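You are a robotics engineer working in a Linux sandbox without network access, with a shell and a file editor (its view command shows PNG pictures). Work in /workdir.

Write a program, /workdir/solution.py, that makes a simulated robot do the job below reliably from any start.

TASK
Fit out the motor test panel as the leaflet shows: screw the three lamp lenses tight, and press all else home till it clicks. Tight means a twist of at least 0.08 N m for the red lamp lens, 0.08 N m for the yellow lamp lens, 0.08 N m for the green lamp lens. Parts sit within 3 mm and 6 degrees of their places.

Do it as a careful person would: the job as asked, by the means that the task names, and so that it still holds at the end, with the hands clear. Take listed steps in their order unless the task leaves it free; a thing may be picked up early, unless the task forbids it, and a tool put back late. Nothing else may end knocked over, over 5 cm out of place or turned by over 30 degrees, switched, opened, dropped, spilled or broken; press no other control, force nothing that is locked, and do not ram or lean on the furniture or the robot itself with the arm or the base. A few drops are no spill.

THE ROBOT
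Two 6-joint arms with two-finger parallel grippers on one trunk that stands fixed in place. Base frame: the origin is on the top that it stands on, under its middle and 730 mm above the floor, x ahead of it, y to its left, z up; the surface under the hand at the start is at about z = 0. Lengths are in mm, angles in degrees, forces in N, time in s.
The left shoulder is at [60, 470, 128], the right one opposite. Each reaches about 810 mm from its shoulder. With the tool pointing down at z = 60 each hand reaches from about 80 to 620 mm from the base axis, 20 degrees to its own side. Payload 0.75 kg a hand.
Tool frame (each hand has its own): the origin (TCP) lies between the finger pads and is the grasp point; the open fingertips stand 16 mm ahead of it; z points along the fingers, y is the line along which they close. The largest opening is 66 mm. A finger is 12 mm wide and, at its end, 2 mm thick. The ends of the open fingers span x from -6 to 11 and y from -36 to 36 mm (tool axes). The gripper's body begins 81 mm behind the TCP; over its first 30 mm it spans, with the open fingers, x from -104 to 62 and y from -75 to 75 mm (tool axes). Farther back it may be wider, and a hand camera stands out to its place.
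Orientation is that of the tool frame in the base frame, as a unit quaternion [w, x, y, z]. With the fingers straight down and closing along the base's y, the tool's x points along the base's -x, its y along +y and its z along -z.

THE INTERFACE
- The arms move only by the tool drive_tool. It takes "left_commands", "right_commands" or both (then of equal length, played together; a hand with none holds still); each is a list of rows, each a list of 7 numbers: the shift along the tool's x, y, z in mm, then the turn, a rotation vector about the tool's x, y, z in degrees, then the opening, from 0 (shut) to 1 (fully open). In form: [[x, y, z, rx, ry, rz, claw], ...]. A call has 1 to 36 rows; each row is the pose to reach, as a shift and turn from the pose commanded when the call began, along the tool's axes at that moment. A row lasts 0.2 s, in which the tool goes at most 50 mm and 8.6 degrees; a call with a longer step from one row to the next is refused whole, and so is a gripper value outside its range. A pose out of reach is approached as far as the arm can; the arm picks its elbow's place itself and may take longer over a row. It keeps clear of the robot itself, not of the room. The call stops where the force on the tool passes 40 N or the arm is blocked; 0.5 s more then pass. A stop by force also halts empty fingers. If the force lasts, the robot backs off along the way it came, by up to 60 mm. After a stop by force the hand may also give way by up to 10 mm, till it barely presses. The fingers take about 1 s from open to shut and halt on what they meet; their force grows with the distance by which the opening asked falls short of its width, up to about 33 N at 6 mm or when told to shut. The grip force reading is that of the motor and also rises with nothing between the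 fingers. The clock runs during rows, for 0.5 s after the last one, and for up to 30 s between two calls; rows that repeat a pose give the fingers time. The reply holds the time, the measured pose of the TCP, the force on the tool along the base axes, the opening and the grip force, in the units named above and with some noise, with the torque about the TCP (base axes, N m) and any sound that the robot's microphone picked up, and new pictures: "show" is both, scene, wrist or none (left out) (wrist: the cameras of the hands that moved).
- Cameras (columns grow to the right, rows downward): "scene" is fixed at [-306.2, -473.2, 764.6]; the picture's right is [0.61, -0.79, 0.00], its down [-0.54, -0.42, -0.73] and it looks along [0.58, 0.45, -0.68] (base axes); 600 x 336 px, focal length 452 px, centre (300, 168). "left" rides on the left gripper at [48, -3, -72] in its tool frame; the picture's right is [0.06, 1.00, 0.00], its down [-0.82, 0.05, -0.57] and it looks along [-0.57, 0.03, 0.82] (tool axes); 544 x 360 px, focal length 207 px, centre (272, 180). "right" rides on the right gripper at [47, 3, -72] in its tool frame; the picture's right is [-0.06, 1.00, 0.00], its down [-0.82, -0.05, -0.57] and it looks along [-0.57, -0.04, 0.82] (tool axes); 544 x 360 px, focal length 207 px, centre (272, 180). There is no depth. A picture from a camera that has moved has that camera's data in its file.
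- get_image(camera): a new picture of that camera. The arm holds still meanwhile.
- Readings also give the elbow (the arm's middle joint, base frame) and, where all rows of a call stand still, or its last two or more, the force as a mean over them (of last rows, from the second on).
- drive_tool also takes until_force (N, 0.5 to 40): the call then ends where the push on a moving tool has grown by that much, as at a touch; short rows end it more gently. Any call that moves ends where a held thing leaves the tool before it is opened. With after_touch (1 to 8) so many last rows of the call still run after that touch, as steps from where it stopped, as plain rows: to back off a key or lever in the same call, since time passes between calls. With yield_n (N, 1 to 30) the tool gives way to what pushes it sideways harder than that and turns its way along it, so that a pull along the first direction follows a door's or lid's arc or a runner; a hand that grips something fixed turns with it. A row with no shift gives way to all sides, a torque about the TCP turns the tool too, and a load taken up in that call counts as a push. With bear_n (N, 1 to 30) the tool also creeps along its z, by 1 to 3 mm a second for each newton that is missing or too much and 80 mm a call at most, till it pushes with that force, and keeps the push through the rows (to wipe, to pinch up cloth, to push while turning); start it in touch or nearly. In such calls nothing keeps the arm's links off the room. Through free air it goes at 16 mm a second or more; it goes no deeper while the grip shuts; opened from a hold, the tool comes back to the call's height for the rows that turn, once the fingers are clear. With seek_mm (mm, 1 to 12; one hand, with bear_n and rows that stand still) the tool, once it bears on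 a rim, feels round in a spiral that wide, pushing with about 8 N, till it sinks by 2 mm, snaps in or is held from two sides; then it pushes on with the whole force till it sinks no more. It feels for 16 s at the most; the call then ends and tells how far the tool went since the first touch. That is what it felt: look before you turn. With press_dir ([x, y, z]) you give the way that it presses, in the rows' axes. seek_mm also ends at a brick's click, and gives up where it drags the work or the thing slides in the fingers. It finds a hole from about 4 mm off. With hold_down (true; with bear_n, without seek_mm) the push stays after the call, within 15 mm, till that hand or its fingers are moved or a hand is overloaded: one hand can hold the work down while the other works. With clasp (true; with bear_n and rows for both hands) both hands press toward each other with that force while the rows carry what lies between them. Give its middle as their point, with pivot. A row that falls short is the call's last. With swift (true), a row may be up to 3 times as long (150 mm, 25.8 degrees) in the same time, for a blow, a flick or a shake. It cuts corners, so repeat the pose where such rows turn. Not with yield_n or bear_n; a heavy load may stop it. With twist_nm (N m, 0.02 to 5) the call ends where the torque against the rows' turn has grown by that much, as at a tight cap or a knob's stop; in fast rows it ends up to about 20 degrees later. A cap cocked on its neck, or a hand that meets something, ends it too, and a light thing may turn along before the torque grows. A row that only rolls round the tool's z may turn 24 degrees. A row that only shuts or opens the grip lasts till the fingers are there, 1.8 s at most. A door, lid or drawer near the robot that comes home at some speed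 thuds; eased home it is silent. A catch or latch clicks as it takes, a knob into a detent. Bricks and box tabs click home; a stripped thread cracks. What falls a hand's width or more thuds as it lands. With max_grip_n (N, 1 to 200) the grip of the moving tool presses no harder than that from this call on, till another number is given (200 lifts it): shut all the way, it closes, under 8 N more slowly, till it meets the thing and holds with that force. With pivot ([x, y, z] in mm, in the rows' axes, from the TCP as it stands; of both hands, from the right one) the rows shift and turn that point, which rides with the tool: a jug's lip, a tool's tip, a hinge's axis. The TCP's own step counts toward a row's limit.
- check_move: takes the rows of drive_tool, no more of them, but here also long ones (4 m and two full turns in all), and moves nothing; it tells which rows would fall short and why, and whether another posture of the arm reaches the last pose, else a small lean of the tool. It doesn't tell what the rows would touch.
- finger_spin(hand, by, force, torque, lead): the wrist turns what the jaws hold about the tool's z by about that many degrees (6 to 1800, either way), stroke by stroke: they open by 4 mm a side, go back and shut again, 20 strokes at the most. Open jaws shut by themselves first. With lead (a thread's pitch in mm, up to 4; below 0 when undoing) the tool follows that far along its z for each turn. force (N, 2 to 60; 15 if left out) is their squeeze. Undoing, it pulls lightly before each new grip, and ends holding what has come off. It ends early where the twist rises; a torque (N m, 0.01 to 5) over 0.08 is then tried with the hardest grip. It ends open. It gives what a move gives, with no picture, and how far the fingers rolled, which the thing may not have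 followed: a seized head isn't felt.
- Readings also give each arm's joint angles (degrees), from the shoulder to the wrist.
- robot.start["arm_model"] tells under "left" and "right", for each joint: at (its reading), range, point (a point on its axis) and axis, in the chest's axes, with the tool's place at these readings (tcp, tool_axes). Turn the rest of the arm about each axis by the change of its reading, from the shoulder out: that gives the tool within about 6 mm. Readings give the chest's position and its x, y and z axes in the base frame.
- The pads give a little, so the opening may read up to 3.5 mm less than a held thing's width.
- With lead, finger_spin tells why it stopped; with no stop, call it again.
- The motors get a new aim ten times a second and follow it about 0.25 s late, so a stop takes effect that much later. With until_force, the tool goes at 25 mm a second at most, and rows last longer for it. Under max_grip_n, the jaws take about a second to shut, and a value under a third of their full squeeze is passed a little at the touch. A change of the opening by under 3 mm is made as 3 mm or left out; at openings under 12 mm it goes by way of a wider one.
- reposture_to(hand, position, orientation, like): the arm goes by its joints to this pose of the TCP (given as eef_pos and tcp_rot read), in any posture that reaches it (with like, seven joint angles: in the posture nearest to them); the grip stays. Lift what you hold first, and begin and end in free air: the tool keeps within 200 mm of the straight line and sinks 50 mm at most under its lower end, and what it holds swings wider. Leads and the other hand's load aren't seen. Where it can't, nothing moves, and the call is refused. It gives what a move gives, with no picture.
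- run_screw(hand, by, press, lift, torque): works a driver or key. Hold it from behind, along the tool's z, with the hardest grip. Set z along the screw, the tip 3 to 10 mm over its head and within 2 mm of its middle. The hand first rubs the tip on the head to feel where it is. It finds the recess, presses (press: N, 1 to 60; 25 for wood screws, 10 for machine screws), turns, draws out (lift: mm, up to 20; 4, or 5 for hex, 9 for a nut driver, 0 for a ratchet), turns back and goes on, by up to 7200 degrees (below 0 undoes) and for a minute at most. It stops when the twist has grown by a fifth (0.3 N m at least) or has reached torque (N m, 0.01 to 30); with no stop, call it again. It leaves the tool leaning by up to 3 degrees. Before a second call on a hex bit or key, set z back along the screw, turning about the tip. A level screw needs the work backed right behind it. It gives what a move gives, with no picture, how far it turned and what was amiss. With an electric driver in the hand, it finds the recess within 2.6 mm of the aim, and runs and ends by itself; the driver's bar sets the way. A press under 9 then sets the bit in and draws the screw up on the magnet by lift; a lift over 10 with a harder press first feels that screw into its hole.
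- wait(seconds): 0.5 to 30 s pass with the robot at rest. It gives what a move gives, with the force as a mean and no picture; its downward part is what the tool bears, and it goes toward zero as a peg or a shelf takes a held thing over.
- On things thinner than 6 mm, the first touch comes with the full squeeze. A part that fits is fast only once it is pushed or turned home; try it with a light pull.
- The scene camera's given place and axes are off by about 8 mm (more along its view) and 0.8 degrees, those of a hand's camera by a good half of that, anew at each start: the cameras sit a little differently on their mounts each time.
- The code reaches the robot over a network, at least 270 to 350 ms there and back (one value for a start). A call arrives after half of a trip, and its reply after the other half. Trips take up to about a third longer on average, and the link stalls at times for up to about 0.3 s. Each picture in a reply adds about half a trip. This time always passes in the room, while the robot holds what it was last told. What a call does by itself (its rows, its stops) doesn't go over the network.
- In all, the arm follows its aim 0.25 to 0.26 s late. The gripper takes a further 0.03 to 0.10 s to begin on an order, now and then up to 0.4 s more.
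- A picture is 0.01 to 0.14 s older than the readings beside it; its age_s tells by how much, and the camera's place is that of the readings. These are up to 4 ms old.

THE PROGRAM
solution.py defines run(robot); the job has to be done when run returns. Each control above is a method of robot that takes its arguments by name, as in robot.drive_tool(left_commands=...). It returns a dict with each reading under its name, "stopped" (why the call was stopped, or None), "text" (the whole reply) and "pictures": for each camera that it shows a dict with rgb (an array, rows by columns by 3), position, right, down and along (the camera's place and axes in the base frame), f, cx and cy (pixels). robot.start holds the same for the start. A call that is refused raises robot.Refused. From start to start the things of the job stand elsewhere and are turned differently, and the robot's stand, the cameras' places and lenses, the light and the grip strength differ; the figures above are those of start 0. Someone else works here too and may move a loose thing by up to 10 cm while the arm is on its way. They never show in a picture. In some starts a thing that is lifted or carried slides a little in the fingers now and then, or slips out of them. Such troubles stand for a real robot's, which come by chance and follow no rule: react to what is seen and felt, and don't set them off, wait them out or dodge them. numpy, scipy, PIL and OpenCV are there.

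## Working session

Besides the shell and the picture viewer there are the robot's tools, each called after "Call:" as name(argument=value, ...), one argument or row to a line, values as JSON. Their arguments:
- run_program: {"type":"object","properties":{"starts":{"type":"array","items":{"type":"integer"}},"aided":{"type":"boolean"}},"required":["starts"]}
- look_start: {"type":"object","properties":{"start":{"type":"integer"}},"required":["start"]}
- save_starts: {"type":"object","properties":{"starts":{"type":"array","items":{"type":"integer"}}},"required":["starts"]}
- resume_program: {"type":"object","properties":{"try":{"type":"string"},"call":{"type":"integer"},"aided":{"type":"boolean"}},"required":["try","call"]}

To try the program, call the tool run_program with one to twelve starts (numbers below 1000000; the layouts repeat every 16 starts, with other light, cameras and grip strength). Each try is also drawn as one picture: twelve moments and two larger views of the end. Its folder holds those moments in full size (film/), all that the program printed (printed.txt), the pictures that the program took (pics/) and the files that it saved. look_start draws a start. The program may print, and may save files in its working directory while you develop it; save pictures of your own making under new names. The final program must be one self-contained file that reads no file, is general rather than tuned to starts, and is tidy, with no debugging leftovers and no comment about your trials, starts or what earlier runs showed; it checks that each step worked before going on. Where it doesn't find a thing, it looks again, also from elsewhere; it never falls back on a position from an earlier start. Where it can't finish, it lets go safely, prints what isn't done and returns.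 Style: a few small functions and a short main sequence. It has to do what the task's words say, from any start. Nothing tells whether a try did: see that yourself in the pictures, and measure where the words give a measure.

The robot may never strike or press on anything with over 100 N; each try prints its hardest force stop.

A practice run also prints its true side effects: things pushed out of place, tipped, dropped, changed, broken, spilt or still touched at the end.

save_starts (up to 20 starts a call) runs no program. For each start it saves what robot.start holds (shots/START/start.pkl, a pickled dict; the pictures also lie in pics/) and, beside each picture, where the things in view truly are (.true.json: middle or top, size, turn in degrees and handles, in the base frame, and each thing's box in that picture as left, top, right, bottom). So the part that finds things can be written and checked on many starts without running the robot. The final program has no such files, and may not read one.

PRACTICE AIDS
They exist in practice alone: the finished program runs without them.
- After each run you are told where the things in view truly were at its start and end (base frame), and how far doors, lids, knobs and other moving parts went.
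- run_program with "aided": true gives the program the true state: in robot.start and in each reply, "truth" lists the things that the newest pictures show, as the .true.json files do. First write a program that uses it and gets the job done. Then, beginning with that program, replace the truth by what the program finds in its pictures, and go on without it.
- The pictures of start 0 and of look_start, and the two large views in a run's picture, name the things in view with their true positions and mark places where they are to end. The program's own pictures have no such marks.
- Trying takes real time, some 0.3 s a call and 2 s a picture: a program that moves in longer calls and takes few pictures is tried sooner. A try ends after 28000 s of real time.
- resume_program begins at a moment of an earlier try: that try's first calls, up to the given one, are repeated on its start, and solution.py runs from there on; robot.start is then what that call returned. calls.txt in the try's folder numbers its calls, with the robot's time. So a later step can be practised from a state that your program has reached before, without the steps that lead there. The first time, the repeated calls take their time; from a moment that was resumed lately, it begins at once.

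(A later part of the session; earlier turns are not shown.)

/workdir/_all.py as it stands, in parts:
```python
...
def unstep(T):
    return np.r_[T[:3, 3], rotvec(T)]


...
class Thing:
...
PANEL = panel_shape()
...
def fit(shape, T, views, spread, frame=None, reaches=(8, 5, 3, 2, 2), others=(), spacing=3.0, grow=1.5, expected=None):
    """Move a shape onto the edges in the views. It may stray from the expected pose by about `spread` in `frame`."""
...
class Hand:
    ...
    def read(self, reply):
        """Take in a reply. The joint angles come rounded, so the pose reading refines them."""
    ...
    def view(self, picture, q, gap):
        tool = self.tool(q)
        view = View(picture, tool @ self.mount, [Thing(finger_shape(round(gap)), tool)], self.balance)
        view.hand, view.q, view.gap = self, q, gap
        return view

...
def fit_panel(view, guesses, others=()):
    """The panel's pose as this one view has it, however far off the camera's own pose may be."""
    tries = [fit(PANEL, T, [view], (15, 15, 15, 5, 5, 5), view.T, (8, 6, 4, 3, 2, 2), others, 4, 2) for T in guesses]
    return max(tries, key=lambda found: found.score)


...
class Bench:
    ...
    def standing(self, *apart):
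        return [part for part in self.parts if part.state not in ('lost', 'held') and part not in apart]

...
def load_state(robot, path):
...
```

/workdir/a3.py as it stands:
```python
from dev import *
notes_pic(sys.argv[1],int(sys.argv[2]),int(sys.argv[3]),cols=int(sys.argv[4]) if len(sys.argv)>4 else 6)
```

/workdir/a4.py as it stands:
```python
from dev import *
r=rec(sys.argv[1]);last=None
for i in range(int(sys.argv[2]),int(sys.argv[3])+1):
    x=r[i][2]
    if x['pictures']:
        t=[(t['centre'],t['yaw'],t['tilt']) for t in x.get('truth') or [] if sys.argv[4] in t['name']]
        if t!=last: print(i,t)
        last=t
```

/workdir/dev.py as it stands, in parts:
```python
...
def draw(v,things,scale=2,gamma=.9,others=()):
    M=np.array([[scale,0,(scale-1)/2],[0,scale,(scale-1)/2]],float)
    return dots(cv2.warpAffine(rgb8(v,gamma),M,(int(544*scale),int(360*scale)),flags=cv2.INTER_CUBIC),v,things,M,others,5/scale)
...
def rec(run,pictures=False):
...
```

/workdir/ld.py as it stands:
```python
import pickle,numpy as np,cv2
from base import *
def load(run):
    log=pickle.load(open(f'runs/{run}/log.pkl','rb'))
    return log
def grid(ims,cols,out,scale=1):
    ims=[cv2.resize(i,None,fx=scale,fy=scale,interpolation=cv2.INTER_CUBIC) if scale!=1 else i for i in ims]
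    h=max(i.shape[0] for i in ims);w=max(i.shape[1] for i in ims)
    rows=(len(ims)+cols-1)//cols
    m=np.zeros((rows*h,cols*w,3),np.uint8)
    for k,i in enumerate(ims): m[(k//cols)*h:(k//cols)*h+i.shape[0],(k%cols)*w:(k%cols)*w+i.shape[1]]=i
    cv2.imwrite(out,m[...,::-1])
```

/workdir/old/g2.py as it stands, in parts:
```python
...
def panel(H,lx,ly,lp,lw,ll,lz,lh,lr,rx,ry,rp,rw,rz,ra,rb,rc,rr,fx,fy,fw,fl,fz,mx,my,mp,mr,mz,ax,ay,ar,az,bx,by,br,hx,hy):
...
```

View /workdir/v/a.png

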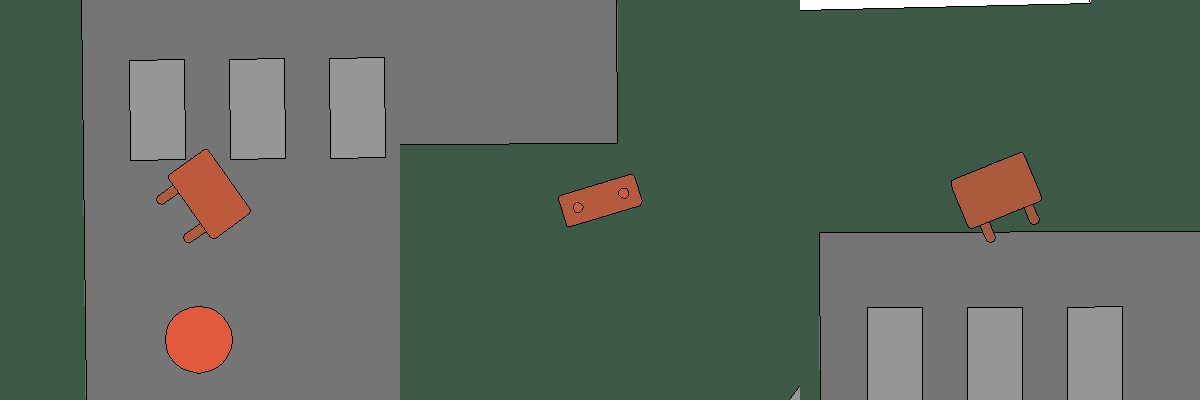

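```bash
cd /workdir; cat > a9.py <<'E'
import sys,re,glob
for f in sorted(sum([glob.glob('runs/%s_start*/notes.txt'%r) for r in sys.argv[1:]],[])):
    L=[l.rstrip() for l in open(f)];kind='';lean=[0,0]
    for i,l in enumerate(L):
        w=l.split()
        if w[2]=='locate': kind=' '.join(x for x in w[3:6] if x[0].isalpha())
        if w[2]=='take': lean=[w[-3],w[-3]];k=0
        if w[2]=='deliver': lean[1]=w[-2]
        if w[2]=='in':
            k+=1
            if L[i+1].split()[2]=='SLID':
                nxt=[x for x in L[i:] if 'HOME' in x or 'TROUBLE' in x or 'put down' in x or 'over seat' in x][0]
                print(f[5:16],w[0],kind,k,lean,' '.join(w[4:9]),l[l.rindex('['):],'->',' '.join(nxt.split()[2:])[:40])
E
python3 a9.py 009 010 011
```

```text
009_start32 612 yellow lamp lens 2 ['44.19', '46.70'] 0.77 0.70 49 0.86 49 [-3.42 0.22 5.43 -0.17 17.1 0.52] -> TROUBLE the yellow lamp lens has slid in
009_start33 123 blue timer 2 ['49.49', '40.32'] 0.59 0.40 124 0.73 120 [1.59 0.12 1.42 -0.16 -1.91 -0.43] -> HOME blue timer
009_start33 379 link plug 2 ['45.97', '53.09'] 0.82 0.74 67 0.90 65 [-1.1 -0.08 1.86 -0.06 2.15 -0.15] -> HOME link plug
009_start34 75 orange relay 1 ['39.31', '39.31'] 0.55 0.54 116 0.83 115 [2.26 0.46 3.71 3.87 3.45 1.72] -> TROUBLE the orange relay does not go in
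009_start34 86 orange relay 3 ['39.31', '57.33'] 0.59 0.26 113 0.73 128 [-0.76 -0.78 0.84 -1.88 3.45 -0.1 ] -> TROUBLE the orange relay does not go in
009_start34 96 orange relay 4 ['39.31', '60.74'] 0.54 0.40 130 0.72 130 [-0.99 -0.49 -0.4 -0.35 3.18 0.62] -> TROUBLE the orange relay does not go in
009_start34 108 orange relay 5 ['39.31', '26.25'] 0.55 0.45 132 0.79 134 [-0.85 0.35 -1.34 -0.4 2.18 -0.82] -> put down [-0.51 -0.61 2.95 -0.12 -0.05 -
009_start37 78 white capacitor 2 ['45.99', '45.73'] 0.49 0.21 91 0.62 102 [4.75 -0.4 -0.53 0.08 -9.17 -0.19] -> TROUBLE the white capacitor has slid in 
009_start37 103 orange relay 2 ['35.42', '53.22'] 0.62 0.35 118 0.85 114 [2.82 -0.11 2.97 0.01 -0.47 -0.05] -> HOME orange relay
009_start37 159 blue timer 4 ['47.92', '46.21'] 0.67 0.29 129 0.75 128 [2.42 -0.26 2.35 -1.35 2.5 1.92] -> TROUBLE the blue timer does not go in
009_start37 198 blue timer 2 ['45.01', '46.16'] 0.53 0.36 124 0.82 122 [3.98 0.08 2.5 0.48 -5.1 0.3 ] -> TROUBLE the blue timer does not go in
009_start37 282 blue timer 3 ['0.83', '1.30'] 0.73 0.61 181 0.80 180 [-0.52 -0.04 0.32 -0.22 2.65 0.11] -> TROUBLE the blue timer does not go in
009_start37 336 blue timer 2 ['0.51', '0.59'] 0.46 0.12 182 0.77 134 [0.83 -0.33 22.28 0.89 2.09 0.15] -> TROUBLE the blue timer has slid in the f
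009_start37 367 blue timer 5 ['0.51', '2.97'] 0.69 0.37 134 0.83 135 [-0.05 -0.23 2.01 -0.85 0.7 -0.02] -> put down [-0.87 0.3 6.48 0.62 -0.04 -0.1
009_start37 510 fuse cover 2 ['0.52', '0.32'] 0.50 0.23 166 0.50 158 [1.6 -0.22 -2.25 1.58 0.83 -0.16] -> HOME fuse cover
009_start37 619 link plug 3 ['43.41', '45.09'] 0.74 0.32 54 0.95 52 [0.73 0.28 0.15 1.23 -5.37 -0.28] -> TROUBLE the link plug does not go in
009_start37 649 link plug 5 ['43.41', '50.38'] 0.64 0.77 49 0.98 49 [1.63 0. 0.98 0.35 -7.27 0.55] -> put down [1.51 1.15 17.07 0.42 -0.81 -0.
009_start37 922 link plug 2 ['41.55', '59.42'] 0.63 0.45 56 0.91 55 [4.46 -0.04 -2.38 -0.92 -8.68 -0.28] -> TROUBLE the link plug has slid in the fi
009_start37 1035 link plug 3 ['39.39', '50.16'] 0.71 0.44 56 0.93 55 [0.67 -0.17 0.03 0.3 -4.61 -0.21] -> TROUBLE the link plug does not go in
009_start37 1065 link plug 5 ['39.39', '44.50'] 0.64 0.25 53 0.91 50 [2.39 -0.06 1.14 0.03 -10.71 0.65] -> TROUBLE the link plug has slid in the fi
009_start37 1083 link plug 7 ['39.39', '36.87'] 0.70 0.29 51 0.95 49 [0.46 -0.01 0.41 0.2 -4.12 -0.05] -> TROUBLE the link plug does not go in
009_start37 1098 link plug 8 ['39.39', '32.75'] 0.53 0.12 49 0.92 48 [1.93 -0.04 1.17 0.51 -9.51 0.15] -> TROUBLE the link plug has slid in the fi
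009_start37 1101 link plug 9 ['39.39', '66.30'] 0.49 0.03 46 0.46 49 [-1.16 0.04 -4.74 -0.05 -21.05 -0.34] -> TROUBLE the link plug has slid in the fi
009_start38 137 orange relay 2 ['38.83', '48.92'] 0.67 0.66 113 0.82 112 [-0.69 -0.32 1.78 -1.02 0.85 -0.74] -> HOME orange relay
009_start38 1172 fuse cover 2 ['1.42', '0.66'] 0.37 0.19 148 0.39 126 [0.78 -0.59 -2.23 0.1 5. -0.57] -> TROUBLE the fuse cover does not go in
009_start38 1217 fuse cover 5 ['1.42', '4.24'] 0.28 0.15 129 0.42 140 [-1.05 0.61 8.79 -0.15 -0.28 -0.19] -> put down [-1.54 -1.25 2.96 -1.02 0.05 0.
009_start38 1241 fuse cover 2 ['0.56', '0.38'] 0.33 0.25 158 0.50 153 [5.98 -0.42 -5.46 1.16 -4.07 -0.19] -> TROUBLE the fuse cover has slid in the f
009_start38 1554 link plug 2 ['41.66', '45.38'] 0.58 0.22 41 0.97 43 [0.12 0.1 3.48 -0.01 2.4 -0.21] -> TROUBLE the link plug does not go in
009_start38 1584 link plug 4 ['41.66', '47.79'] 0.83 0.72 42 0.94 44 [-0.83 0.04 -0.05 -0.59 4.16 0.21] -> put down [1.85 2.52 3.99 1.19 0.28 0.02]
009_start38 1723 link plug 3 ['33.88', '54.46'] 0.80 0.70 48 0.93 48 [-0.33 0.32 0.08 0.7 -0.62 -1.36] -> TROUBLE the link plug does not go in
009_start38 1753 link plug 5 ['33.88', '34.86'] 0.86 0.75 47 0.97 47 [-1.17 0. 0.8 0.47 5.16 0.16] -> put down [2.43 3.84 1.14 1.27 -0.22 0.02
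009_start38 1794 link plug 2 ['34.91', '53.53'] 0.57 0.18 45 0.95 47 [-0.83 0.31 3.07 0.55 8.22 -1.68] -> over seat 0.94 116 [-0.19 -0.05 2.14] 1.
009_start39 57 white capacitor 2 ['37.52', '53.85'] 0.50 0.24 140 0.58 135 [1.4 0.04 1.45 -0.02 -1.77 -0.11] -> HOME white capacitor
009_start39 72 orange relay 1 ['19.45', '19.45'] 0.21 0.22 137 0.90 88 [-6.97 -0.02 19.45 -1.17 -4. -0.19] -> put down [-0.63 0.08 0.79 0.07 0.04 -0.2
009_start39 231 link plug 2 ['46.51', '53.82'] 0.84 0.70 65 0.87 70 [2.16 0.8 -1.87 2.05 -7.22 0.67] -> HOME link plug
010_start42 145 yellow lamp lens 2 ['40.28', '55.89'] 0.67 0.62 45 0.89 45 [-2.83 -0.2 2.06 0.13 17.95 0.22] -> TROUBLE the yellow lamp lens has slid in
010_start42 254 green lamp lens 2 ['48.36', '55.30'] 0.60 0.33 44 0.77 39 [-3.78 -0.05 6.37 0.28 18.13 -0.39] -> TROUBLE the green lamp lens has slid in 
010_start47 107 yellow lamp lens 2 ['41.91', '53.45'] 0.66 0.64 51 0.85 50 [-1.57 -0.04 1.58 0.04 14. 0.42] -> TROUBLE the yellow lamp lens has slid in
011_start48 208 fuse cover 1 ['0.98', '0.98'] 0.40 0.40 150 0.58 145 [0.87 0.6 4.7 1.16 -1.09 -0.53] -> HOME fuse cover
011_start48 209 fuse cover 2 ['0.98', '0.83'] 0.39 0.22 144 0.50 154 [2.85 -0.87 -1.29 -0.74 1.92 0.21] -> HOME fuse cover
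011_start48 399 yellow lamp lens 2 ['40.87', '50.67'] 0.60 0.47 47 0.77 47 [-1.01 0.2 -0.48 0.19 0.14 0.3 ] -> over seat 0.80 54 [-1.08 -0.07 2.92] 1.9
011_start50 72 orange relay 1 ['39.41', '39.41'] 0.50 0.51 124 0.80 123 [3.01 0.33 3.35 3.4 3.56 1.29] -> TROUBLE the orange relay does not go in
011_start50 84 orange relay 3 ['39.41', '56.88'] 0.62 0.34 123 0.83 182 [-3.3 -4.6 4.17 -78.06 3.72 -47.87] -> TROUBLE the orange relay has slid in the
011_start50 247 fuse 5 ['0.07', '2.45'] 0.29 0.45 78 0.73 124 [2.1 0.2 -6.32 -0.11 -8.21 -0.55] -> TROUBLE the fuse has slid in the fingers
011_start50 339 fuse cover 2 ['0.53', '1.13'] 0.40 0.20 159 0.48 145 [3.96 -0.81 2.84 -2.03 -0.63 0.18] -> HOME fuse cover
011_start50 356 link plug 2 ['39.27', '47.33'] 0.61 0.67 45 0.96 45 [0.8 -0.27 1.61 -0.82 -1.48 0.78] -> HOME link plug
011_start50 427 red lamp lens 2 ['21.10', '19.75'] 0.65 0.62 51 0.78 55 [0.71 0.15 -1.88 0.85 -0.05 -0.33] -> over seat 0.90 53 [-0.74 -0.69 3.93] 4.3
011_start50 657 green lamp lens 1 ['2.62', '2.62'] 0.59 0.59 47 0.86 48 [1.9 0.39 -2.89 2.52 -0.18 -0.27] -> TROUBLE the left hand was stopped: stopp
011_start56 207 fuse cover 2 ['5.72', '2.31'] 0.47 0.22 152 0.45 151 [4.51 -0.7 -5.65 0.25 1.9 -0.02] -> TROUBLE the fuse cover does not go in
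011_start56 249 fuse cover 5 ['5.72', '3.28'] 0.30 0.27 152 0.61 149 [-5.11 0.73 4.8 0.46 3.16 -0.13] -> put down [-0.06 0.41 4.17 0.08 0.04 -0.0
011_start57 245 link plug 1 ['47.43', '47.43'] 0.74 0.74 46 0.90 54 [3.13 -0.1 -2.47 0.01 -0.79 1.02] -> HOME link plug
011_start57 267 link plug 2 ['0.28', '0.55'] 0.59 0.26 48 0.94 47 [-0.41 0.03 4.05 0.2 1.17 0.02] -> put down [-0.16 -0.4 0.8 0.06 -0.07 -0.0
011_start57 332 red lamp lens 1 ['3.82', '3.82'] 0.71 0.72 52 0.87 53 [1.85 0.08 -0.79 -0.12 0.19 -0.02] -> over seat 0.93 58 [-0.38 -0.19 4.31] 4.2
011_start58 167 fuse 2 ['0.32', '3.08'] 0.47 0.22 78 0.38 96 [2.1 -0.52 -3.46 0.07 5.43 -0.8 ] -> TROUBLE the fuse does not go in
011_start58 200 fuse 5 ['0.32', '2.01'] 0.33 0.50 100 0.77 79 [-1.56 0.21 1.71 -0.4 -6.73 1.21] -> put down [0.37 0.03 0.21 -0.15 0.17 0.06
011_start58 234 fuse cover 2 ['1.19', '0.65'] 0.48 0.24 157 0.49 150 [2.04 -0.45 -2.73 1.33 0.61 -0.07] -> HOME fuse cover
011_start58 305 link plug 2 ['0.97', '1.93'] 0.66 0.39 78 0.91 68 [0.19 -0.21 2.43 -0.23 -2.11 0.77] -> put down [0.14 0.16 1.34 0.06 -0.08 -0.1
011_start59 63 white capacitor 2 ['46.22', '44.15'] 0.54 0.45 125 0.60 138 [0.86 -0.39 -3.12 0.15 -1.79 -0.15] -> HOME white capacitor
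011_start59 241 link plug 2 ['38.12', '50.51'] 0.84 0.73 61 0.91 68 [0.57 0.21 -1.55 0.68 -1.01 0.45] -> HOME link plug
011_start59 260 link plug 2 ['44.91', '54.08'] 0.82 0.73 69 0.89 66 [-1.09 0.07 2.06 -0.65 0.92 -0.33] -> HOME link plug
011_start60 209 fuse 3 ['34.03', '20.20'] 0.40 0.32 63 0.57 69 [0.45 -0.16 -0.05 0.06 -5.71 0.05] -> TROUBLE the fuse does not go in
011_start60 224 fuse 4 ['34.03', '14.82'] 0.41 0.26 69 0.60 76 [0.71 -0.15 -3.24 -0.09 -4.75 -1.12] -> TROUBLE the fuse does not go in
011_start60 239 fuse 5 ['34.03', '10.54'] 0.47 0.38 73 0.68 78 [1.57 -0.14 -1.35 -0.11 -6.36 -0.56] -> put down [-0.63 -0.13 2.43 -0.12 0.09 -0
011_start60 338 fuse cover 2 ['8.00', '0.88'] 0.39 0.22 167 0.42 151 [2.65 -0.48 -3.68 0.64 1.2 0.03] -> HOME fuse cover
011_start60 433 link plug 2 ['34.19', '55.43'] 0.84 0.77 68 0.93 64 [-0.32 0.09 1.06 0.94 -0.76 0.4 ] -> HOME link plug
011_start60 526 yellow lamp lens 1 ['36.38', '36.38'] 0.50 0.51 75 0.67 70 [-0.32 -0.3 2.54 -0.2 1.58 0.43] -> put down [-0.12 0.75 0.31 0.4 0.02 -0.02
011_start61 94 white capacitor 2 ['45.80', '43.14'] 0.46 0.21 139 0.52 132 [0.72 0.03 3.24 0.23 0.11 0.27] -> HOME white capacitor
011_start61 177 blue timer 2 ['47.78', '54.75'] 0.50 0.24 203 0.71 202 [-1.36 0.3 0.36 1.27 5.04 1.87] -> HOME blue timer
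011_start61 258 fuse cover 2 ['0.02', '0.69'] 0.47 0.18 160 0.43 140 [-0.19 -0.54 1.77 -0.7 4.19 -0.15] -> HOME fuse cover
011_start61 337 link plug 1 ['39.26', '39.26'] 0.69 0.69 72 0.89 62 [-0.99 0.07 2.78 -0.28 1.06 -0.65] -> HOME link plug
011_start62 79 orange relay 2 ['47.21', '46.28'] 0.65 0.69 106 0.84 104 [-0.41 0.38 -1.07 -0.28 -2.21 -0.79] -> over seat 0.67 419 [-0.43 -0.52 1.58] 2.
011_start63 192 fuse cover 2 ['7.03', '1.55'] 0.50 0.33 136 0.51 133 [1.07 -0.22 -1.46 0.43 0.48 0.01] -> HOME fuse cover
011_start63 248 link plug 2 ['35.90', '52.62'] 0.81 0.73 64 0.90 62 [-1.94 0.01 3.19 -0.24 3.21 -0.03] -> HOME link plug
```

```bash
cd /workdir; grep -v "   find" runs/011_start50/notes.txt | awk '$1>=64 && $1<=125' | cut -c1-190 | grep -v tinted; python3 a4.py 011_start50 60 100 "relay" | cut -c1-300;  python3 a3.py 011_start50 66 97 6
```

```text
64 202s HOME white capacitor
67 212s locate orange relay 0.72 283 [424.8 -319.31 23.19] 90.20 [-0.32 -0.18 -0.08]
67 212s take 2.13 right [420.64 -310.35 23.9 ] 39.41 34 50.00
68 220s last look 0.72 108 [-0.15 0.06 -0.66]
70 224s at grip [0.09 0.33 1.07 -0.07 -0.27 -0.28] [4.4 6.2 2.5]
71 225s shut 33.30 34 [1.27 0.7 2.2 -0.03 -0.61 0.01] [0.6 0.7 1.6]
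72 227s in hand 0.50 0.51 124 0.80 123 [-1.36 0.61 -0.57 1.31 0.9 0.57] [3.01 0.33 3.35 3.4 3.56 1.29]
72 227s SLID
72 227s deliver 0.95 True [354.34 12.2 75.24] 57.21 50.00
73 233s in hand 0.77 0.73 123 0.83 182 [-0.01 0.02 -0.04 0.19 -0.34 0.09] [-2.69 -4.32 3.28 -75.17 0.5 -49.91]
73 233s panel 0.76 117 [0.55 -0.05 -0.1 ]
75 238s above [0.09 0.06 13.2 -0.11 -0.05 -0.01] [0.3 0. -1.7]
77 241s feel 0 [0.21 0.4 8.51 0.13 0.05 -0.18] [2.4 0.3 6.6]
78 246s feel 1.50 [0.02 0.41 8.37 0.07 -0.01 -0.24] [4.2 3.9 7.2]
79 251s feel 3 [0.05 0.47 8.41 0.01 0.04 -0.24] [-2.1 -1.3 6.4]
80 256s feel 4.50 [1.64 -0.62 8.4 -0.04 -0.14 -0.2 ] [4.7 0.9 7.2]
80 256s TROUBLE the orange relay does not go in
83 262s deliver 2.14 True [354.35 12.24 75.21] 56.88 50.00
84 263s in hand 0.62 0.34 123 0.83 182 [-0.01 -0.05 -0.02 -0.07 0.09 0.03] [-3.3 -4.6 4.17 -78.06 3.72 -47.87]
84 263s SLID
84 263s panel 0.77 115 [0.11 -0.26 0.17]
84 263s TROUBLE the orange relay has slid in the fingers
86 266s deliver 1.26 True [348.91 16.64 74.51] 59.75 50.00
87 274s in hand 0.79 0.76 182 0.90 183 [0.08 0. -0.08 -0.16 -0.43 -0.14] [0.56 0.13 -1.36 -0.05 -2.3 -0.3 ]
87 274s panel 0.98 27 [3.88 -0.53 -2.72]
88 276s above [0.13 -0.4 12.24 -0.04 -0.1 -0.16] [-2.1 -8.7 -1.6]
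90 280s feel 0 [0.17 0.09 5.88 -0.13 -0.08 0.16] [-2.3 -3.7 6.7]
91 282s push 10 [0.13 -0.36 4.9 0.2 0.01 -0.03] [0.5 4.1 12.5]
92 283s > drive_tool heard: snap
92 283s push 14 [0.82 -0.69 0.79 0.41 0.74 0.29] [2.3 5.4 12.2]
95 289s HOME orange relay
97 296s locate blue timer 0.12 235 [147.67 -310.12 22.41] 88.94 [15.25 2.8 5.03]
97 296s TROUBLE the blue timer is not where it was
101 304s find blue timer 0.82 80 [47.21 -274.12 16.61] 89.29
101 304s seek blue timer [132.42 -312.92 20. ] loose
103 311s locate blue timer 0.81 382 [47.13 -274.04 17.62] 89.91 [-0.08 0.07 0.42]
103 311s take 4.26 right [48.08 -277.98 19.62] 0.73 34 50.00
104 318s last look 0.86 189 [0.22 -0.03 -0.29]
106 322s at grip [0.35 0.84 0.02 0.1 -0.11 -0.02] [0.8 2.7 0.8]
107 324s shut 33.00 34 [0.41 0.57 0.18 -0.05 -0.14 -0.08] [-0.7 -2.1 0.4]
108 326s in hand 0.81 0.81 223 0.81 223 [0.01 -0.17 0.03 -0.02 0.26 -0.18] [0. -0.17 0.03 -0.02 0.24 -0.18]
108 326s deliver 4.25 False [116.48 -114.5 19.25] 0.86 50.00
109 332s in hand 0.81 0.80 223 0.80 223 [0.03 -0.05 0. 0.23 0.07 0.15] [0.08 -0.08 -0.04 0.38 0.12 0.22]
113 340s put down [0.31 0.12 0.65 0.1 0.01 0.07] [-0.8 -4. -2.9]
117 347s locate blue timer 0.81 382 [119.72 -112.19 16.82] 90.14 [-0.27 0.56 -0.73]
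117 347s take 1.14 right [112.76 -116.19 17.31] 45.14 34 50.00
119 358s last look 0.85 191 [0.12 -0.32 -0.22]
121 362s at grip [-0.37 1.13 0.28 0.23 0.06 -0.06] [0.2 1.4 -0.9]
122 363s shut 33.00 34 [-0.33 1.13 0.31 0.24 0.06 -0.09] [-0.6 1. 0. ]
123 365s in hand 0.70 0.69 191 0.73 192 [0.15 -0.09 -0.08 0.35 -1.08 -0.03] [0.33 -0.15 -0.6 0.18 -1.66 0.04]
123 365s deliver 0.60 True [353.61 -48.15 70.64] 44.55 50.00
125 375s in hand 0.76 0.83 192 0.84 191 [0.15 -0.02 -0.05 -0.3 0.08 0.03] [0.22 -0.03 -0.14 -0.43 -0.21 0.06]
125 375s panel 0.87 95 [-0.45 0.07 0.31]
66 [([420.0, -321.0, 22.0], 26.0, 90), ([285.0, -245.0, 10.0], -90.0, 0)]
72 [([423.0, -324.0, 75.0], 27.0, 90), ([282.0, -245.0, 10.0], -91.0, 0)]
73 [([351.0, 14.0, 116.0], 0.0, 2)]
84 [([350.0, 14.0, 116.0], 2.0, 1)]
87 [([350.0, 15.0, 115.0], -90.0, 2)]
96 [([352.0, 15.0, 62.0], -90.0, 1), ([282.0, -245.0, 10.0], -91.0, 0)]
```

View /workdir/v/a.png

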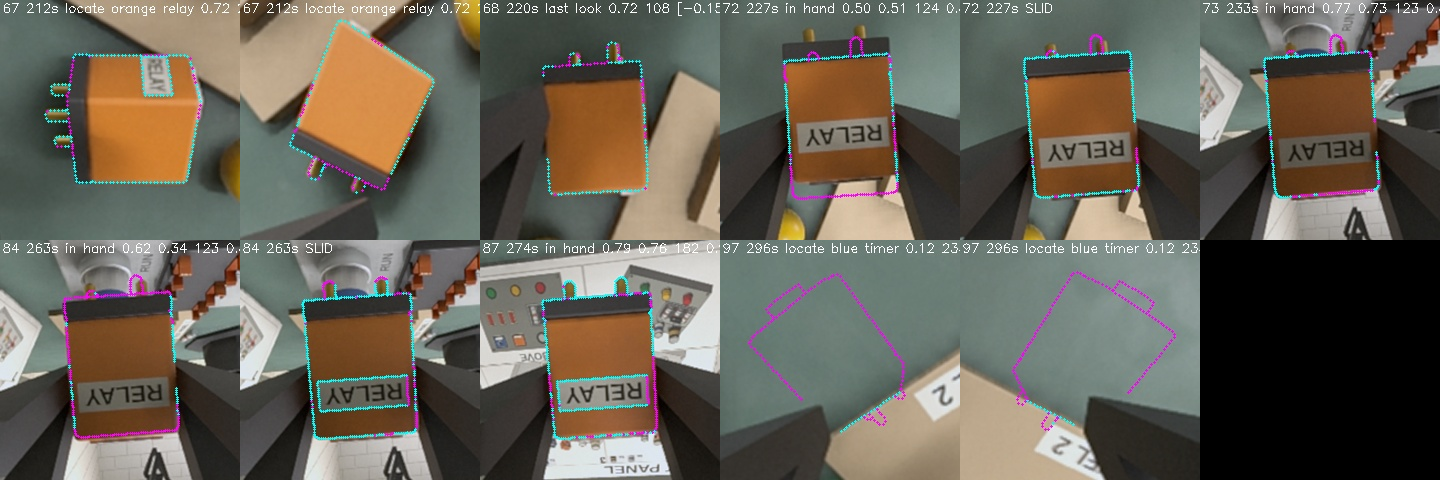

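```bash
cd /workdir; grep -v "   find" runs/011_start50/notes.txt | awk '$1>=140 && $1<=262' | cut -c1-150 | grep -v tinted; python3 a4.py 011_start50 140 262 "fuse" | python3 -c "
import sys,ast
for l in sys.stdin:
    i,r=l.split(' ',1);print(i,[x for x in ast.literal_eval(r) if x[0][2]>35 ])"
```

```text
140 413s last look 0.77 130 [0.02 -0.37 -0.2 ]
142 417s at grip [-0.65 -0.03 -0.07 0.14 -0.11 -0.14] [-7. 3.5 -1.6]
143 418s shut 12.70 13.50 [-0.49 0.1 0.59 0.18 -0.02 -0.12] [-6.7 3.1 0.1]
144 420s in hand 0.68 0.68 77 0.73 80 [-0.11 0.12 -0.1 -0.15 -0.39 -0.47] [0.22 0.01 -0.74 -0.06 0.26 -0.12]
144 420s deliver 0.05 True [284.46 89.78 60.54] 2.64 29.50
145 425s in hand 0.58 0.47 77 0.59 79 [-0.01 -0.02 -0.01 -0.13 0.1 -0.17] [0.55 -0.12 -1.03 -0.21 1.06 -0.11]
145 425s panel 0.95 390 [-0.21 0.01 0. ]
146 428s above [-0.14 -0.01 12.58 0.03 -0.08 -0.23] [2.2 -4.2 0.5]
148 432s feel 0 [-0.62 0.24 6.46 -0.24 0.08 0.24] [2.6 -3.5 7.8]
149 437s feel 1.50 [-0.53 0.22 5.57 0.22 0.05 -0.01] [1.6 -2.7 9.3]
150 438s push 10 [-0.34 0.4 5.1 0.1 0.17 -0.02] [4.8 -6.1 15. ]
151 440s push 14 [-0.18 0.43 2.71 -0.15 0.01 0.23] [-0.5 -0.8 9.9]
152 442s push 18 [-0.15 0.37 2.52 -0.19 -0.01 0.24] [5.7 -8.9 21. ]
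153 443s push 22 [-0.16 0.31 2.31 -0.23 -0.05 0.23] [7.9 -12.7 26.1]
154 448s push 16 [-0.46 0.02 2.13 -0.14 0.12 0.25] [5.2 -8.8 21.9]
155 450s push 27 [-0.44 0.08 1.61 -0.19 0.07 0.25] [6.7 -10.1 25.7]
156 452s push 32 [-0.67 0.34 -0.47 -0.36 0.04 0.31] [8.5 -15.1 28.4]
161 463s panel 0.97 418 [-0.16 0.22 -0.37]
161 463s over seat 0.74 243 [-0.42 0.15 4.26] 6.43
166 475s push 10 [-0.18 0.83 1.66 -0.09 -0.1 0.05] [1.8 -4.7 15.5]
167 477s push 14 [-0.26 0.82 1.66 -0.08 -0.09 0.04] [0.3 -0.2 15.3]
168 478s push 18 [-0.31 0.93 1.56 -0.02 -0.15 0.18] [2.2 -2.6 21.7]
169 480s push 22 [-0.37 0.99 1.46 -0.02 -0.16 0.25] [3.4 -4.4 25.6]
170 485s push 16 [-0.24 0.95 1.55 -0.1 -0. 0.01] [6. -8.7 21. ]
171 487s push 27 [-0.32 0.96 1.37 -0.09 0.02 0.03] [6.5 -11.2 31.8]
172 488s > drive_tool stopped in row 3 (left hand): the force on the tool passed its limit at 40 N (the readings are from after the stop); the command
177 499s panel 0.90 475 [-0.35 -0.15 -0.05]
177 499s over seat 0.64 238 [-0. -0.25 3.65] 5.71
177 499s TROUBLE the fuse does not click home
181 510s locate fuse 0.73 269 [224.92 422.46 16.26] 90.23 [0.41 -0.09 0.26]
181 510s take 1.69 left [225.96 411.18 24.4 ] 39.77 13.50 29.50
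182 514s last look 0.75 123 [-0.64 0.04 -0.32]
184 518s at grip [-0.61 0.56 -0.2 0.14 -0.05 0.16] [-1.7 2.9 -1.2]
185 520s shut 12.70 13.50 [-0.26 0.07 -0.1 0.06 -0.11 0.19] [-3.6 3.5 -0.6]
186 522s in hand 0.59 0.57 90 0.65 83 [0.21 -0.51 0.04 -0.04 -1.25 0.23] [-6.13 0.44 9.14 0.74 15.12 -1.22]
186 522s deliver 5.15 False [373.53 544.88 14.62] 41.82 20.50
188 533s in hand 0.70 0.82 89 0.83 96 [-0.21 0.43 -0.05 -0.22 1.15 -0. ] [0.73 0.49 -1.46 0.07 -0.62 0.01]
192 540s put down [1.42 0.85 0.7 -0.01 -0.29 0.02] [2.7 1.7 -1.7]
196 551s locate fuse 0.72 263 [384.46 539.32 7.6 ] 90.07 [-1. -1.54 0.14]
196 551s take 0.62 left [387.48 537.58 19.6 ] 0.07 13.50 29.50
197 556s last look 0.79 135 [0.34 0.01 -0.47]
200 561s at grip [1.09 0.41 0.32 0.05 -0.06 -0.04] [0.3 -0.3 -1.4]
201 563s shut 12.70 13.50 [0.99 0.79 0.31 0.14 -0.04 -0.02] [2.6 1.2 -0.6]
202 565s in hand 0.82 0.82 78 0.84 79 [-0.08 0.06 -0.08 0.06 -0.38 -0.07] [0.41 0.07 -1.13 0.39 0.72 -0.05]
202 565s deliver 2.22 True [277.27 86.95 60.23] 11.90 29.50
203 572s in hand 0.56 0.31 77 0.38 115 [0.02 -0.06 0. -0.12 -0.05 0.17] [4.86 0.07 -5.1 0.02 -11.8 0.01]
203 572s panel 0.94 391 [-0.23 -0.2 0.05]
209 582s above [0.89 -0.56 17.39 -0.34 -0.34 0.05] [3.3 -3.6 5.4]
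211 587s feel 0 [0.4 1.82 16.63 -0.21 -0.26 0.24] [-3.9 8.3 5.4]
212 592s feel 1.50 [1.48 1.75 16.31 0.21 -0.24 0.18] [0.2 0.9 8.3]
213 597s feel 3 [3.58 1.7 15.75 0.24 -0.35 0.3 ] [2.9 -1.7 8.7]
214 602s feel 4.50 [4.07 0.43 15.21 -0.15 -0.56 0.32] [8. -11.3 13.1]
214 602s TROUBLE the fuse does not go in
217 607s deliver 3.42 True [277.26 86.89 60.21] 12.02 29.50
218 609s in hand 0.47 0.27 77 0.33 72 [-0.09 -0.09 -0.03 -0.28 0.44 0.1 ] [-2.72 -0.18 3.84 0.11 0.84 0.26]
218 609s panel 0.93 394 [-0.33 -0.21 -0.1 ]
224 620s above [0.94 -0.3 16.26 -0.37 -0.38 0.02] [-0.7 0.2 1.7]
226 624s feel 0 [1.3 -0.16 13.05 -0.58 -0.65 0.17] [-0.7 4. 5.8]
227 629s feel 1.50 [1.3 -0.41 13.03 -0.17 -0.55 0.15] [2.5 -4. 10.1]
228 634s feel 3 [2.17 -0.57 12.7 -0.19 -0.24 -0.08] [6.1 -11.5 12.5]
229 639s feel 4.50 [2.24 -2.03 12.16 -0.52 -0.53 -0.22] [7.1 -15.9 12.2]
229 639s TROUBLE the fuse does not go in
232 644s deliver 4.64 True [277.33 86.82 60.17] 12.30 29.50
233 646s in hand 0.41 0.21 77 0.36 70 [-0.04 -0.11 -0.01 -0.34 0.35 0.08] [-4.04 -0.15 2.1 0.01 14.97 0.11]
233 646s panel 0.93 391 [-0.36 -0.24 -0.09]
237 653s above [0.21 -0.1 14.11 -0.16 -0.24 -0.03] [-2.8 4.4 -2.9]
239 657s feel 0 [0.77 -0.52 11.74 -0.52 -0.39 -0.08] [-3.8 7.5 3. ]
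240 662s feel 1.50 [0.95 -1.06 11.35 -0.25 -0.24 -0.15] [3.2 -6.3 9.9]
241 667s feel 3 [1.31 -1.27 11.09 -0.27 -0.41 -0.09] [5.5 -12.4 13.3]
242 672s feel 4.50 [2.05 -1.1 10.99 -0.4 -0.32 -0.05] [3.5 -4.6 8.3]
242 672s TROUBLE the fuse does not go in
245 678s deliver 3.17 False [495.7 473.57 19.15] 2.45 29.50
247 687s in hand 0.29 0.45 78 0.73 124 [-1.9 -0.13 -0.8 -0.23 2.83 0.17] [2.1 0.2 -6.32 -0.11 -8.21 -0.55]
247 687s SLID
247 687s TROUBLE the fuse has slid in the fingers
249 690s deliver 100 False [389.08 536.78 13.03] 7.84 21.50
250 694s in hand 0.67 0.68 124 0.73 125 [-0. -0.07 0.18 0.26 1.96 0.14] [0.35 -0.16 0.73 0.05 -1.02 0.16]
254 702s put down [-0. 0.36 4.16 0. 0.03 0.21] [-6.6 -0.3 -1.8]
258 715s locate fuse 0.64 270 [190.64 396.06 7.8 ] 89.95 [-0.39 -0.16 0.47]
258 715s take 6.12 left [186.93 379.11 15.91] 39.95 13.50 20.50
259 720s > drive_tool left hand out of reach, approached as far as the arm can: row 15 (row 15: the arm would meet the robot's body; short by 20.0 mm 
259 720s TROUBLE the left hand was stopped: a pose is out of reach
140 []
144 [([392.0, 300.0, 70.0], 11.0, 1)]
145 [([279.0, 90.0, 103.0], 90.0, 1)]
160 [([279.0, 88.0, 52.0], 90.0, 8)]
161 [([279.0, 88.0, 52.0], 90.0, 8)]
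176 [([279.0, 88.0, 51.0], 90.0, 8)]
177 [([279.0, 88.0, 51.0], 90.0, 8)]
180 [([279.0, 88.0, 51.0], 90.0, 8)]
186 [([226.0, 420.0, 71.0], 5.0, 2), ([279.0, 88.0, 51.0], 90.0, 8)]
188 [([385.0, 537.0, 62.0], -120.0, 6), ([279.0, 88.0, 51.0], 90.0, 8)]
195 [([279.0, 88.0, 51.0], 90.0, 8)]
197 [([279.0, 88.0, 51.0], 90.0, 8)]
202 [([387.0, 538.0, 62.0], -120.0, 18), ([279.0, 88.0, 51.0], 90.0, 8)]
203 [([281.0, 88.0, 103.0], 90.0, 7), ([279.0, 88.0, 51.0], 90.0, 8)]
218 [([280.0, 87.0, 103.0], 94.0, 13), ([279.0, 88.0, 51.0], 90.0, 8)]
233 [([280.0, 88.0, 106.0], 94.0, 13), ([279.0, 88.0, 51.0], 90.0, 8)]
247 [([491.0, 470.0, 67.0], -86.0, 27), ([279.0, 88.0, 51.0], 90.0, 8)]
250 [([386.0, 537.0, 59.0], -120.0, 22), ([279.0, 88.0, 51.0], 90.0, 8)]
257 [([279.0, 88.0, 51.0], 90.0, 8)]
```

```bash
cd /workdir; grep -v "   find" runs/011_start60/notes.txt | awk '$1>=150 && $1<=190 || $1>=270 && $1<=330' | cut -c1-150 | grep -v tinted;python3 a3.py 011_start50 146 186 7
```

```text
153 431s above [0.03 -0.68 12.2 -0.18 -0.05 -0.14] [4.2 -4.7 0.2]
155 435s feel 0 [-0.16 0.01 6.33 -0.07 0.01 0.1 ] [0.4 0. 6.3]
156 440s feel 1.50 [0.19 0.12 4.69 0.11 0.29 -0.08] [7.2 -9.9 13.2]
157 442s push 10 [0.46 -0.06 2.85 -0.02 0.04 0.16] [2.8 -4.8 12.1]
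158 444s push 14 [0.33 -0.05 1.9 -0.06 0. 0.22] [0.8 -2. 15.6]
159 445s push 18 [0.34 -0.09 1.92 -0.17 -0.18 0.25] [0.4 -1.5 18.4]
160 447s push 22 [0.55 -0.09 1.42 -0.24 -0.23 0.11] [6.8 -10.8 26.3]
161 452s push 16 [0.51 -0.05 1.12 -0.42 -0.26 0.16] [-0.1 0. 14.6]
162 454s push 27 [0.48 0.01 1.06 -0.37 -0.23 0.16] [1.5 -3.6 26.1]
163 455s push 32 [0.15 0.02 0.75 -0.35 -0.28 0.1 ] [4.6 -8.2 29.8]
168 467s panel 0.89 280 [-0.11 -0.24 -0.06]
168 467s over seat 0.65 257 [-0.9 0.32 4.8 ] 4.32
173 481s push 10 [-0.37 0.06 0.79 -0.22 -0.25 -0.14] [5. -8.1 15.1]
174 483s push 14 [-0.31 -0.17 0.5 -0.28 -0.26 -0.13] [1.5 -2.3 14.5]
175 485s push 18 [-0.41 -0.15 0.4 -0.28 -0.27 -0.03] [3.5 -5.8 20.7]
176 486s push 22 [-0.51 -0.17 0.4 -0.27 -0.27 0.03] [-2.1 1.5 19.9]
177 491s push 16 [-0.29 -0.21 0.42 -0.01 -0.1 -0.13] [6. -7.8 21.4]
178 493s push 27 [-0.37 -0.18 0.41 -0.28 -0.39 -0.11] [2. -3.4 28.4]
179 495s push 32 [-0.48 -0.04 0.29 -0.27 -0.38 0.01] [5.9 -7.4 35.1]
183 504s panel 0.92 403 [0.21 -0.05 0.18]
183 504s over seat 0.73 232 [-0.44 -0.1 3.73] 5.00
183 504s TROUBLE the fuse does not click home
187 512s locate fuse 0.53 258 [411.94 156.97 10.9 ] 87.35 [-0.86 0.27 -1.64]
187 512s take 4.64 left [406.64 165.08 23.24] 34.03 13.50 20.50
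188 518s last look 0.76 145 [-0.39 -0.23 -1.06]
190 522s at grip [-1.08 0.63 -0.31 0.07 0.03 -0. ] [-2.2 1.5 -0.5]
270 730s in hand 0.68 0.67 79 0.69 84 [-0.47 -0.08 -0.29 -0.33 -0.09 0.12] [0.99 0.06 -2.86 0.2 1.9 -0.18]
270 730s deliver 0.21 True [329.42 114.31 61.27] 3.73 29.50
271 734s in hand 0.53 0.39 78 0.43 79 [-0.13 -0.09 0.01 -0.28 1.08 0.25] [-0.06 -0.09 -0.54 0.13 3.1 0.25]
271 734s panel 0.93 355 [-0.25 -0.18 0.15]
276 744s above [-0.1 -0.48 11.72 -0.16 -0.19 0.15] [6.7 -8.8 1.1]
278 748s feel 0 [-0.65 -0.37 6.37 -0.11 -0.14 0.1 ] [4.2 -3.5 10.8]
279 753s feel 1.50 [-0.19 -0.16 5.39 0.09 -0.02 -0.09] [5.9 -7.9 12.9]
280 754s push 10 [-0.06 -0.2 4.21 -0.06 -0.16 -0.07] [6.4 -7.1 14. ]
281 756s push 14 [-0.04 0.06 3.12 -0.12 -0.23 -0.02] [3.2 -6.2 14.2]
282 758s push 18 [0.02 0.12 3.09 -0.1 -0.31 -0.06] [6.1 -6.1 19.9]
283 759s push 22 [-0.07 0.2 3.09 -0.12 -0.33 -0.09] [2.5 -4.6 22.1]
284 764s push 16 [0.01 0.05 2.86 0.06 -0.18 -0.2 ] [6.8 -8.6 21.7]
285 766s push 27 [-0.26 -0.05 1.35 -0.09 -0.3 -0.29] [7. -9.7 27.6]
286 768s push 32 [-0.28 0.21 0.27 -0.14 -0.35 -0.27] [6.9 -9.1 28.1]
291 780s panel 0.91 258 [0.1 -0.1 -0.23]
291 780s over seat 0.75 266 [-0.38 -0.22 4.18] 7.02
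296 792s push 10 [0.66 0.33 1.04 -0.19 -0.25 -0.03] [7.3 -7.5 17.9]
297 793s push 14 [0.62 0.42 0.96 -0.14 -0.28 -0.07] [2.7 -3.1 18.3]
298 795s push 18 [0.51 0.56 0.96 -0.41 -0.48 0.05] [1.7 -1. 19.6]
299 797s push 22 [0.37 0.55 0.97 -0.36 -0.56 0.16] [3.3 -1.8 23.6]
300 802s push 16 [0.62 0.4 0.88 -0.11 -0.17 -0.1 ] [5. -5.5 22.5]
301 804s push 27 [0.56 0.55 0.86 -0.29 -0.31 0.01] [10. -11.2 32.9]
302 805s > drive_tool stopped in row 4 (left hand): the force on the tool passed its limit at 40 N (the readings are from after the stop); the command
307 815s panel 0.88 402 [0.1 0.21 -0.03]
307 815s over seat 0.77 240 [-0.64 0.12 4.65] 6.09
307 815s TROUBLE the fuse does not click home
311 823s locate fuse 0.79 239 [331.43 114.13 51.38] 97.36 [-0.26 0.61 -1.27]
311 823s take 0.07 left [336.25 114.13 61.34] 7.36 13.50 29.50
312 826s last look 0.77 114 [-0.09 -0.4 0.61]
314 830s at grip [-0.6 -0.22 0.01 -0.1 0.14 0.06] [1.6 -2.2 1. ]
315 831s shut 12.80 13.50 [-0.5 -0.23 0.03 -0.1 0.11 0.06] [2. -2.7 0.3]
316 833s in hand 0.64 0.66 82 0.66 100 [0.2 -0.18 0.15 0.1 0.62 0.78] [0.46 -0.13 -0.66 0.19 1.42 0.56]
316 833s deliver 0.08 True [334.82 114.15 58.34] 2.78 29.50
317 836s in hand 0.63 0.61 81 0.63 105 [-0.15 0.05 -0.09 0.18 0.47 -0.09] [2.41 -0.08 -3.35 -0.13 1.42 -0.7 ]
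317 836s panel 0.96 241 [0.11 0.16 -0.19]
321 843s above [0.17 0.02 12.23 0.09 -0.06 -0.13] [1.5 -3. -0.2]
323 847s feel 0 [-0.42 -0.17 6.37 -0.03 0.06 -0.33] [0.8 -2.3 4.7]
324 852s feel 1.50 [-0.31 -0.19 3.9 0.01 -0.01 -0.39] [5. -6.3 7.1]
325 854s push 10 [-0.22 -0.04 2.02 -0.13 -0.23 -0.34] [6. -7.3 10.7]
326 856s > drive_tool heard: snap
326 856s push 14 [-0.34 0.09 0.66 -0.07 -0.19 -0.34] [5.2 -7.3 15.4]
329 861s HOME fuse
```

View /workdir/v/a.png

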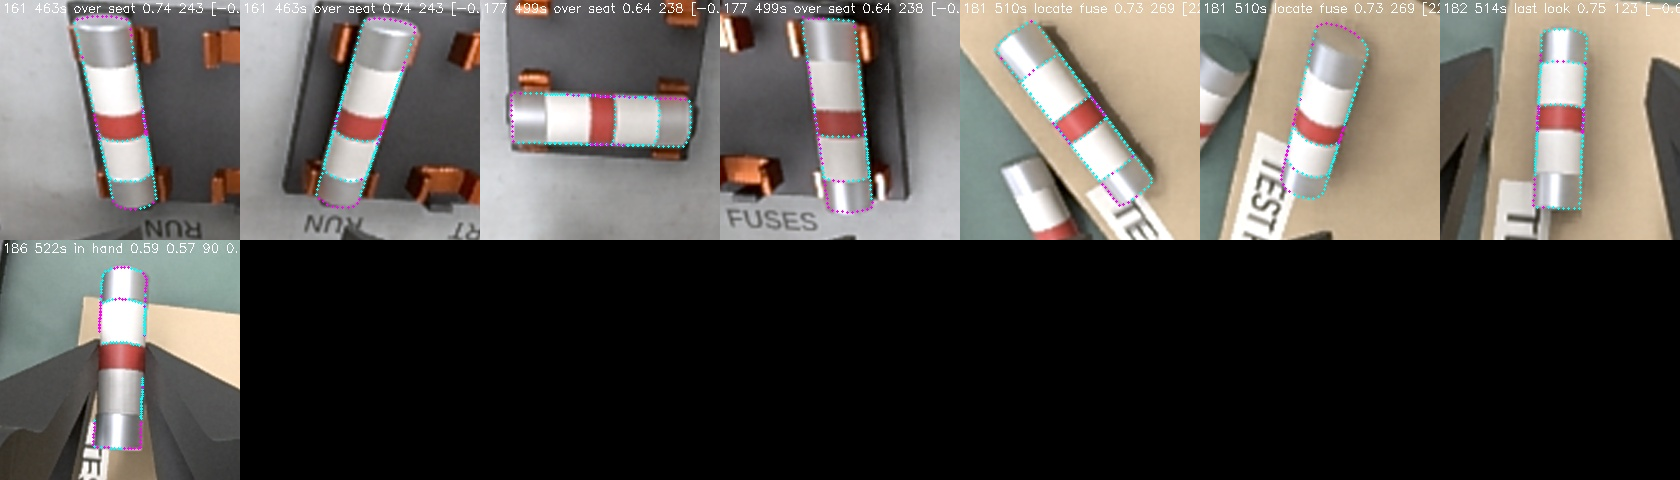

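```bash
cd /workdir; grep -v "   find" runs/011_start50/notes.txt | awk '$1>=626 && $1<=642' | cut -c1-150;grep -v "   find" runs/011_start63/notes.txt | awk '$1>=522' | cut -c1-150; cat > t13.py <<'E'
from dev import *
ims=[]
for run,st,n in (('011_start50',None,632),('011_start63',None,528)):
    r=rec(run,True);st=max(int(f.split('_')[-1][:-4]) for f in glob.glob('runs/%s/state_*.pkl'%run) if int(f.split('_')[-1][:-4])<n)
    B=load_state(None,'runs/%s/state_%d.pkl'%(run,st))
    x=r[n][2];name=list(x['pictures'])[0];h=[h for h in B.hands if h.name==name][0];h.read(x);v=h.view(x['pictures'][name],h.q,h.gap)
    f=fit_panel(v,[B.panel.T],B.standing());print(f.match,f.count,unstep(f.T),unstep(B.panel.T),unstep(h.T))
    g=fit(PANEL,B.panel.T,[v],(3,3,3,1,1,1),v.T,(4,3,2,2),B.standing(),4,2);print(g.match,g.count,unstep(g.T))
    ims+=[draw(v,[Thing(PANEL,f.T)],1.4,others=B.standing()),draw(v,[Thing(PANEL,g.T)],1.4,others=B.standing())]
grid(ims,2,'v/a.png')
E
python3 t13.py
```

```text
626 1532s turn 1098 0.23 [-0.14 1.13 -2.11] [1.5 -8. 7.9] 0.31 25.50
626 1532s stroke 3
632 1548s panel 0.63 161 [3.72 0.31 -1.15]
632 1548s PANEL MOVED [285.09 51.39 -1.65 -0.79 0.13 0.22] [281.43 51.82 0. 0. 0. 0.31]
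632 1548s over seat 0.96 75 [-4.03 -0.21 -0.44] 2.03
632 1548s TROUBLE the green lamp lens is not in its socket
636 1557s locate green lamp lens 0.95 82 [209.38 -23.89 49.27] 2.48 [-0.39 -0.2 0.12]
636 1557s tinted green lamp lens 0.95 0.92
636 1557s take 0.00 left [210.75 -26.48 56.45] 2.48 27 43.00
638 1567s last look 0.91 39 [0.34 0.39 -0.14]
640 1571s at grip [0.07 0.65 0.1 0.08 0.03 0.21] [-2.7 6.6 -2.8]
641 1572s shut 25.70 27 [0.05 0.17 -0.1 -0.1 0.1 0.25] [-3.5 9.2 -1.5]
642 1574s > drive_tool stopped in row 6 (left hand): the held thing left the tool; the commanded pose is now the measured one
642 1574s TROUBLE the left hand was stopped: stopped in row 6 (left hand): the held thing left the tool; the commanded pose is now the measured one
522 1235s turn 1110 0.23 [-1.98 -1.78 -0.85] [-5.3 -7.7 4.3] 0.29 25.90
523 1236s turn 1114 0.26 [-2.64 -1.79 -1.02] [-2.5 -4.3 9.7] 0.34 25.90
523 1236s stroke 3
528 1245s panel 0.71 150 [3.58 0.38 -1.41]
528 1245s PANEL MOVED [336.04 4.31 -1.84 -1.02 0.03 0.43] [332.41 4.99 0. 0. 0. 0.62]
528 1245s over seat 0.96 68 [-3.85 0.26 -0.88] 2.76
528 1245s HOME green lamp lens
0.4901884876569149 206 [285.08  51.38  -1.64  -0.79   0.14   0.21] [281.42  51.8    0.     0.     0.     0.31] [ 191.69   29.46  139.28   46.76 -173.78    0.02]
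0.4303861535855095 225 [281.66  51.79   0.33  -0.    -0.11   0.28]
0.5499675878536099 196 [336.     4.29  -1.88  -1.01   0.02   0.43] [332.36   4.99   0.     0.     0.     0.61] [ 244.41  -17.34  137.61   46.46 -173.79   -0.04]
0.4344642374173417 218 [332.8    4.56  -0.1   -0.09  -0.21   0.52]
```

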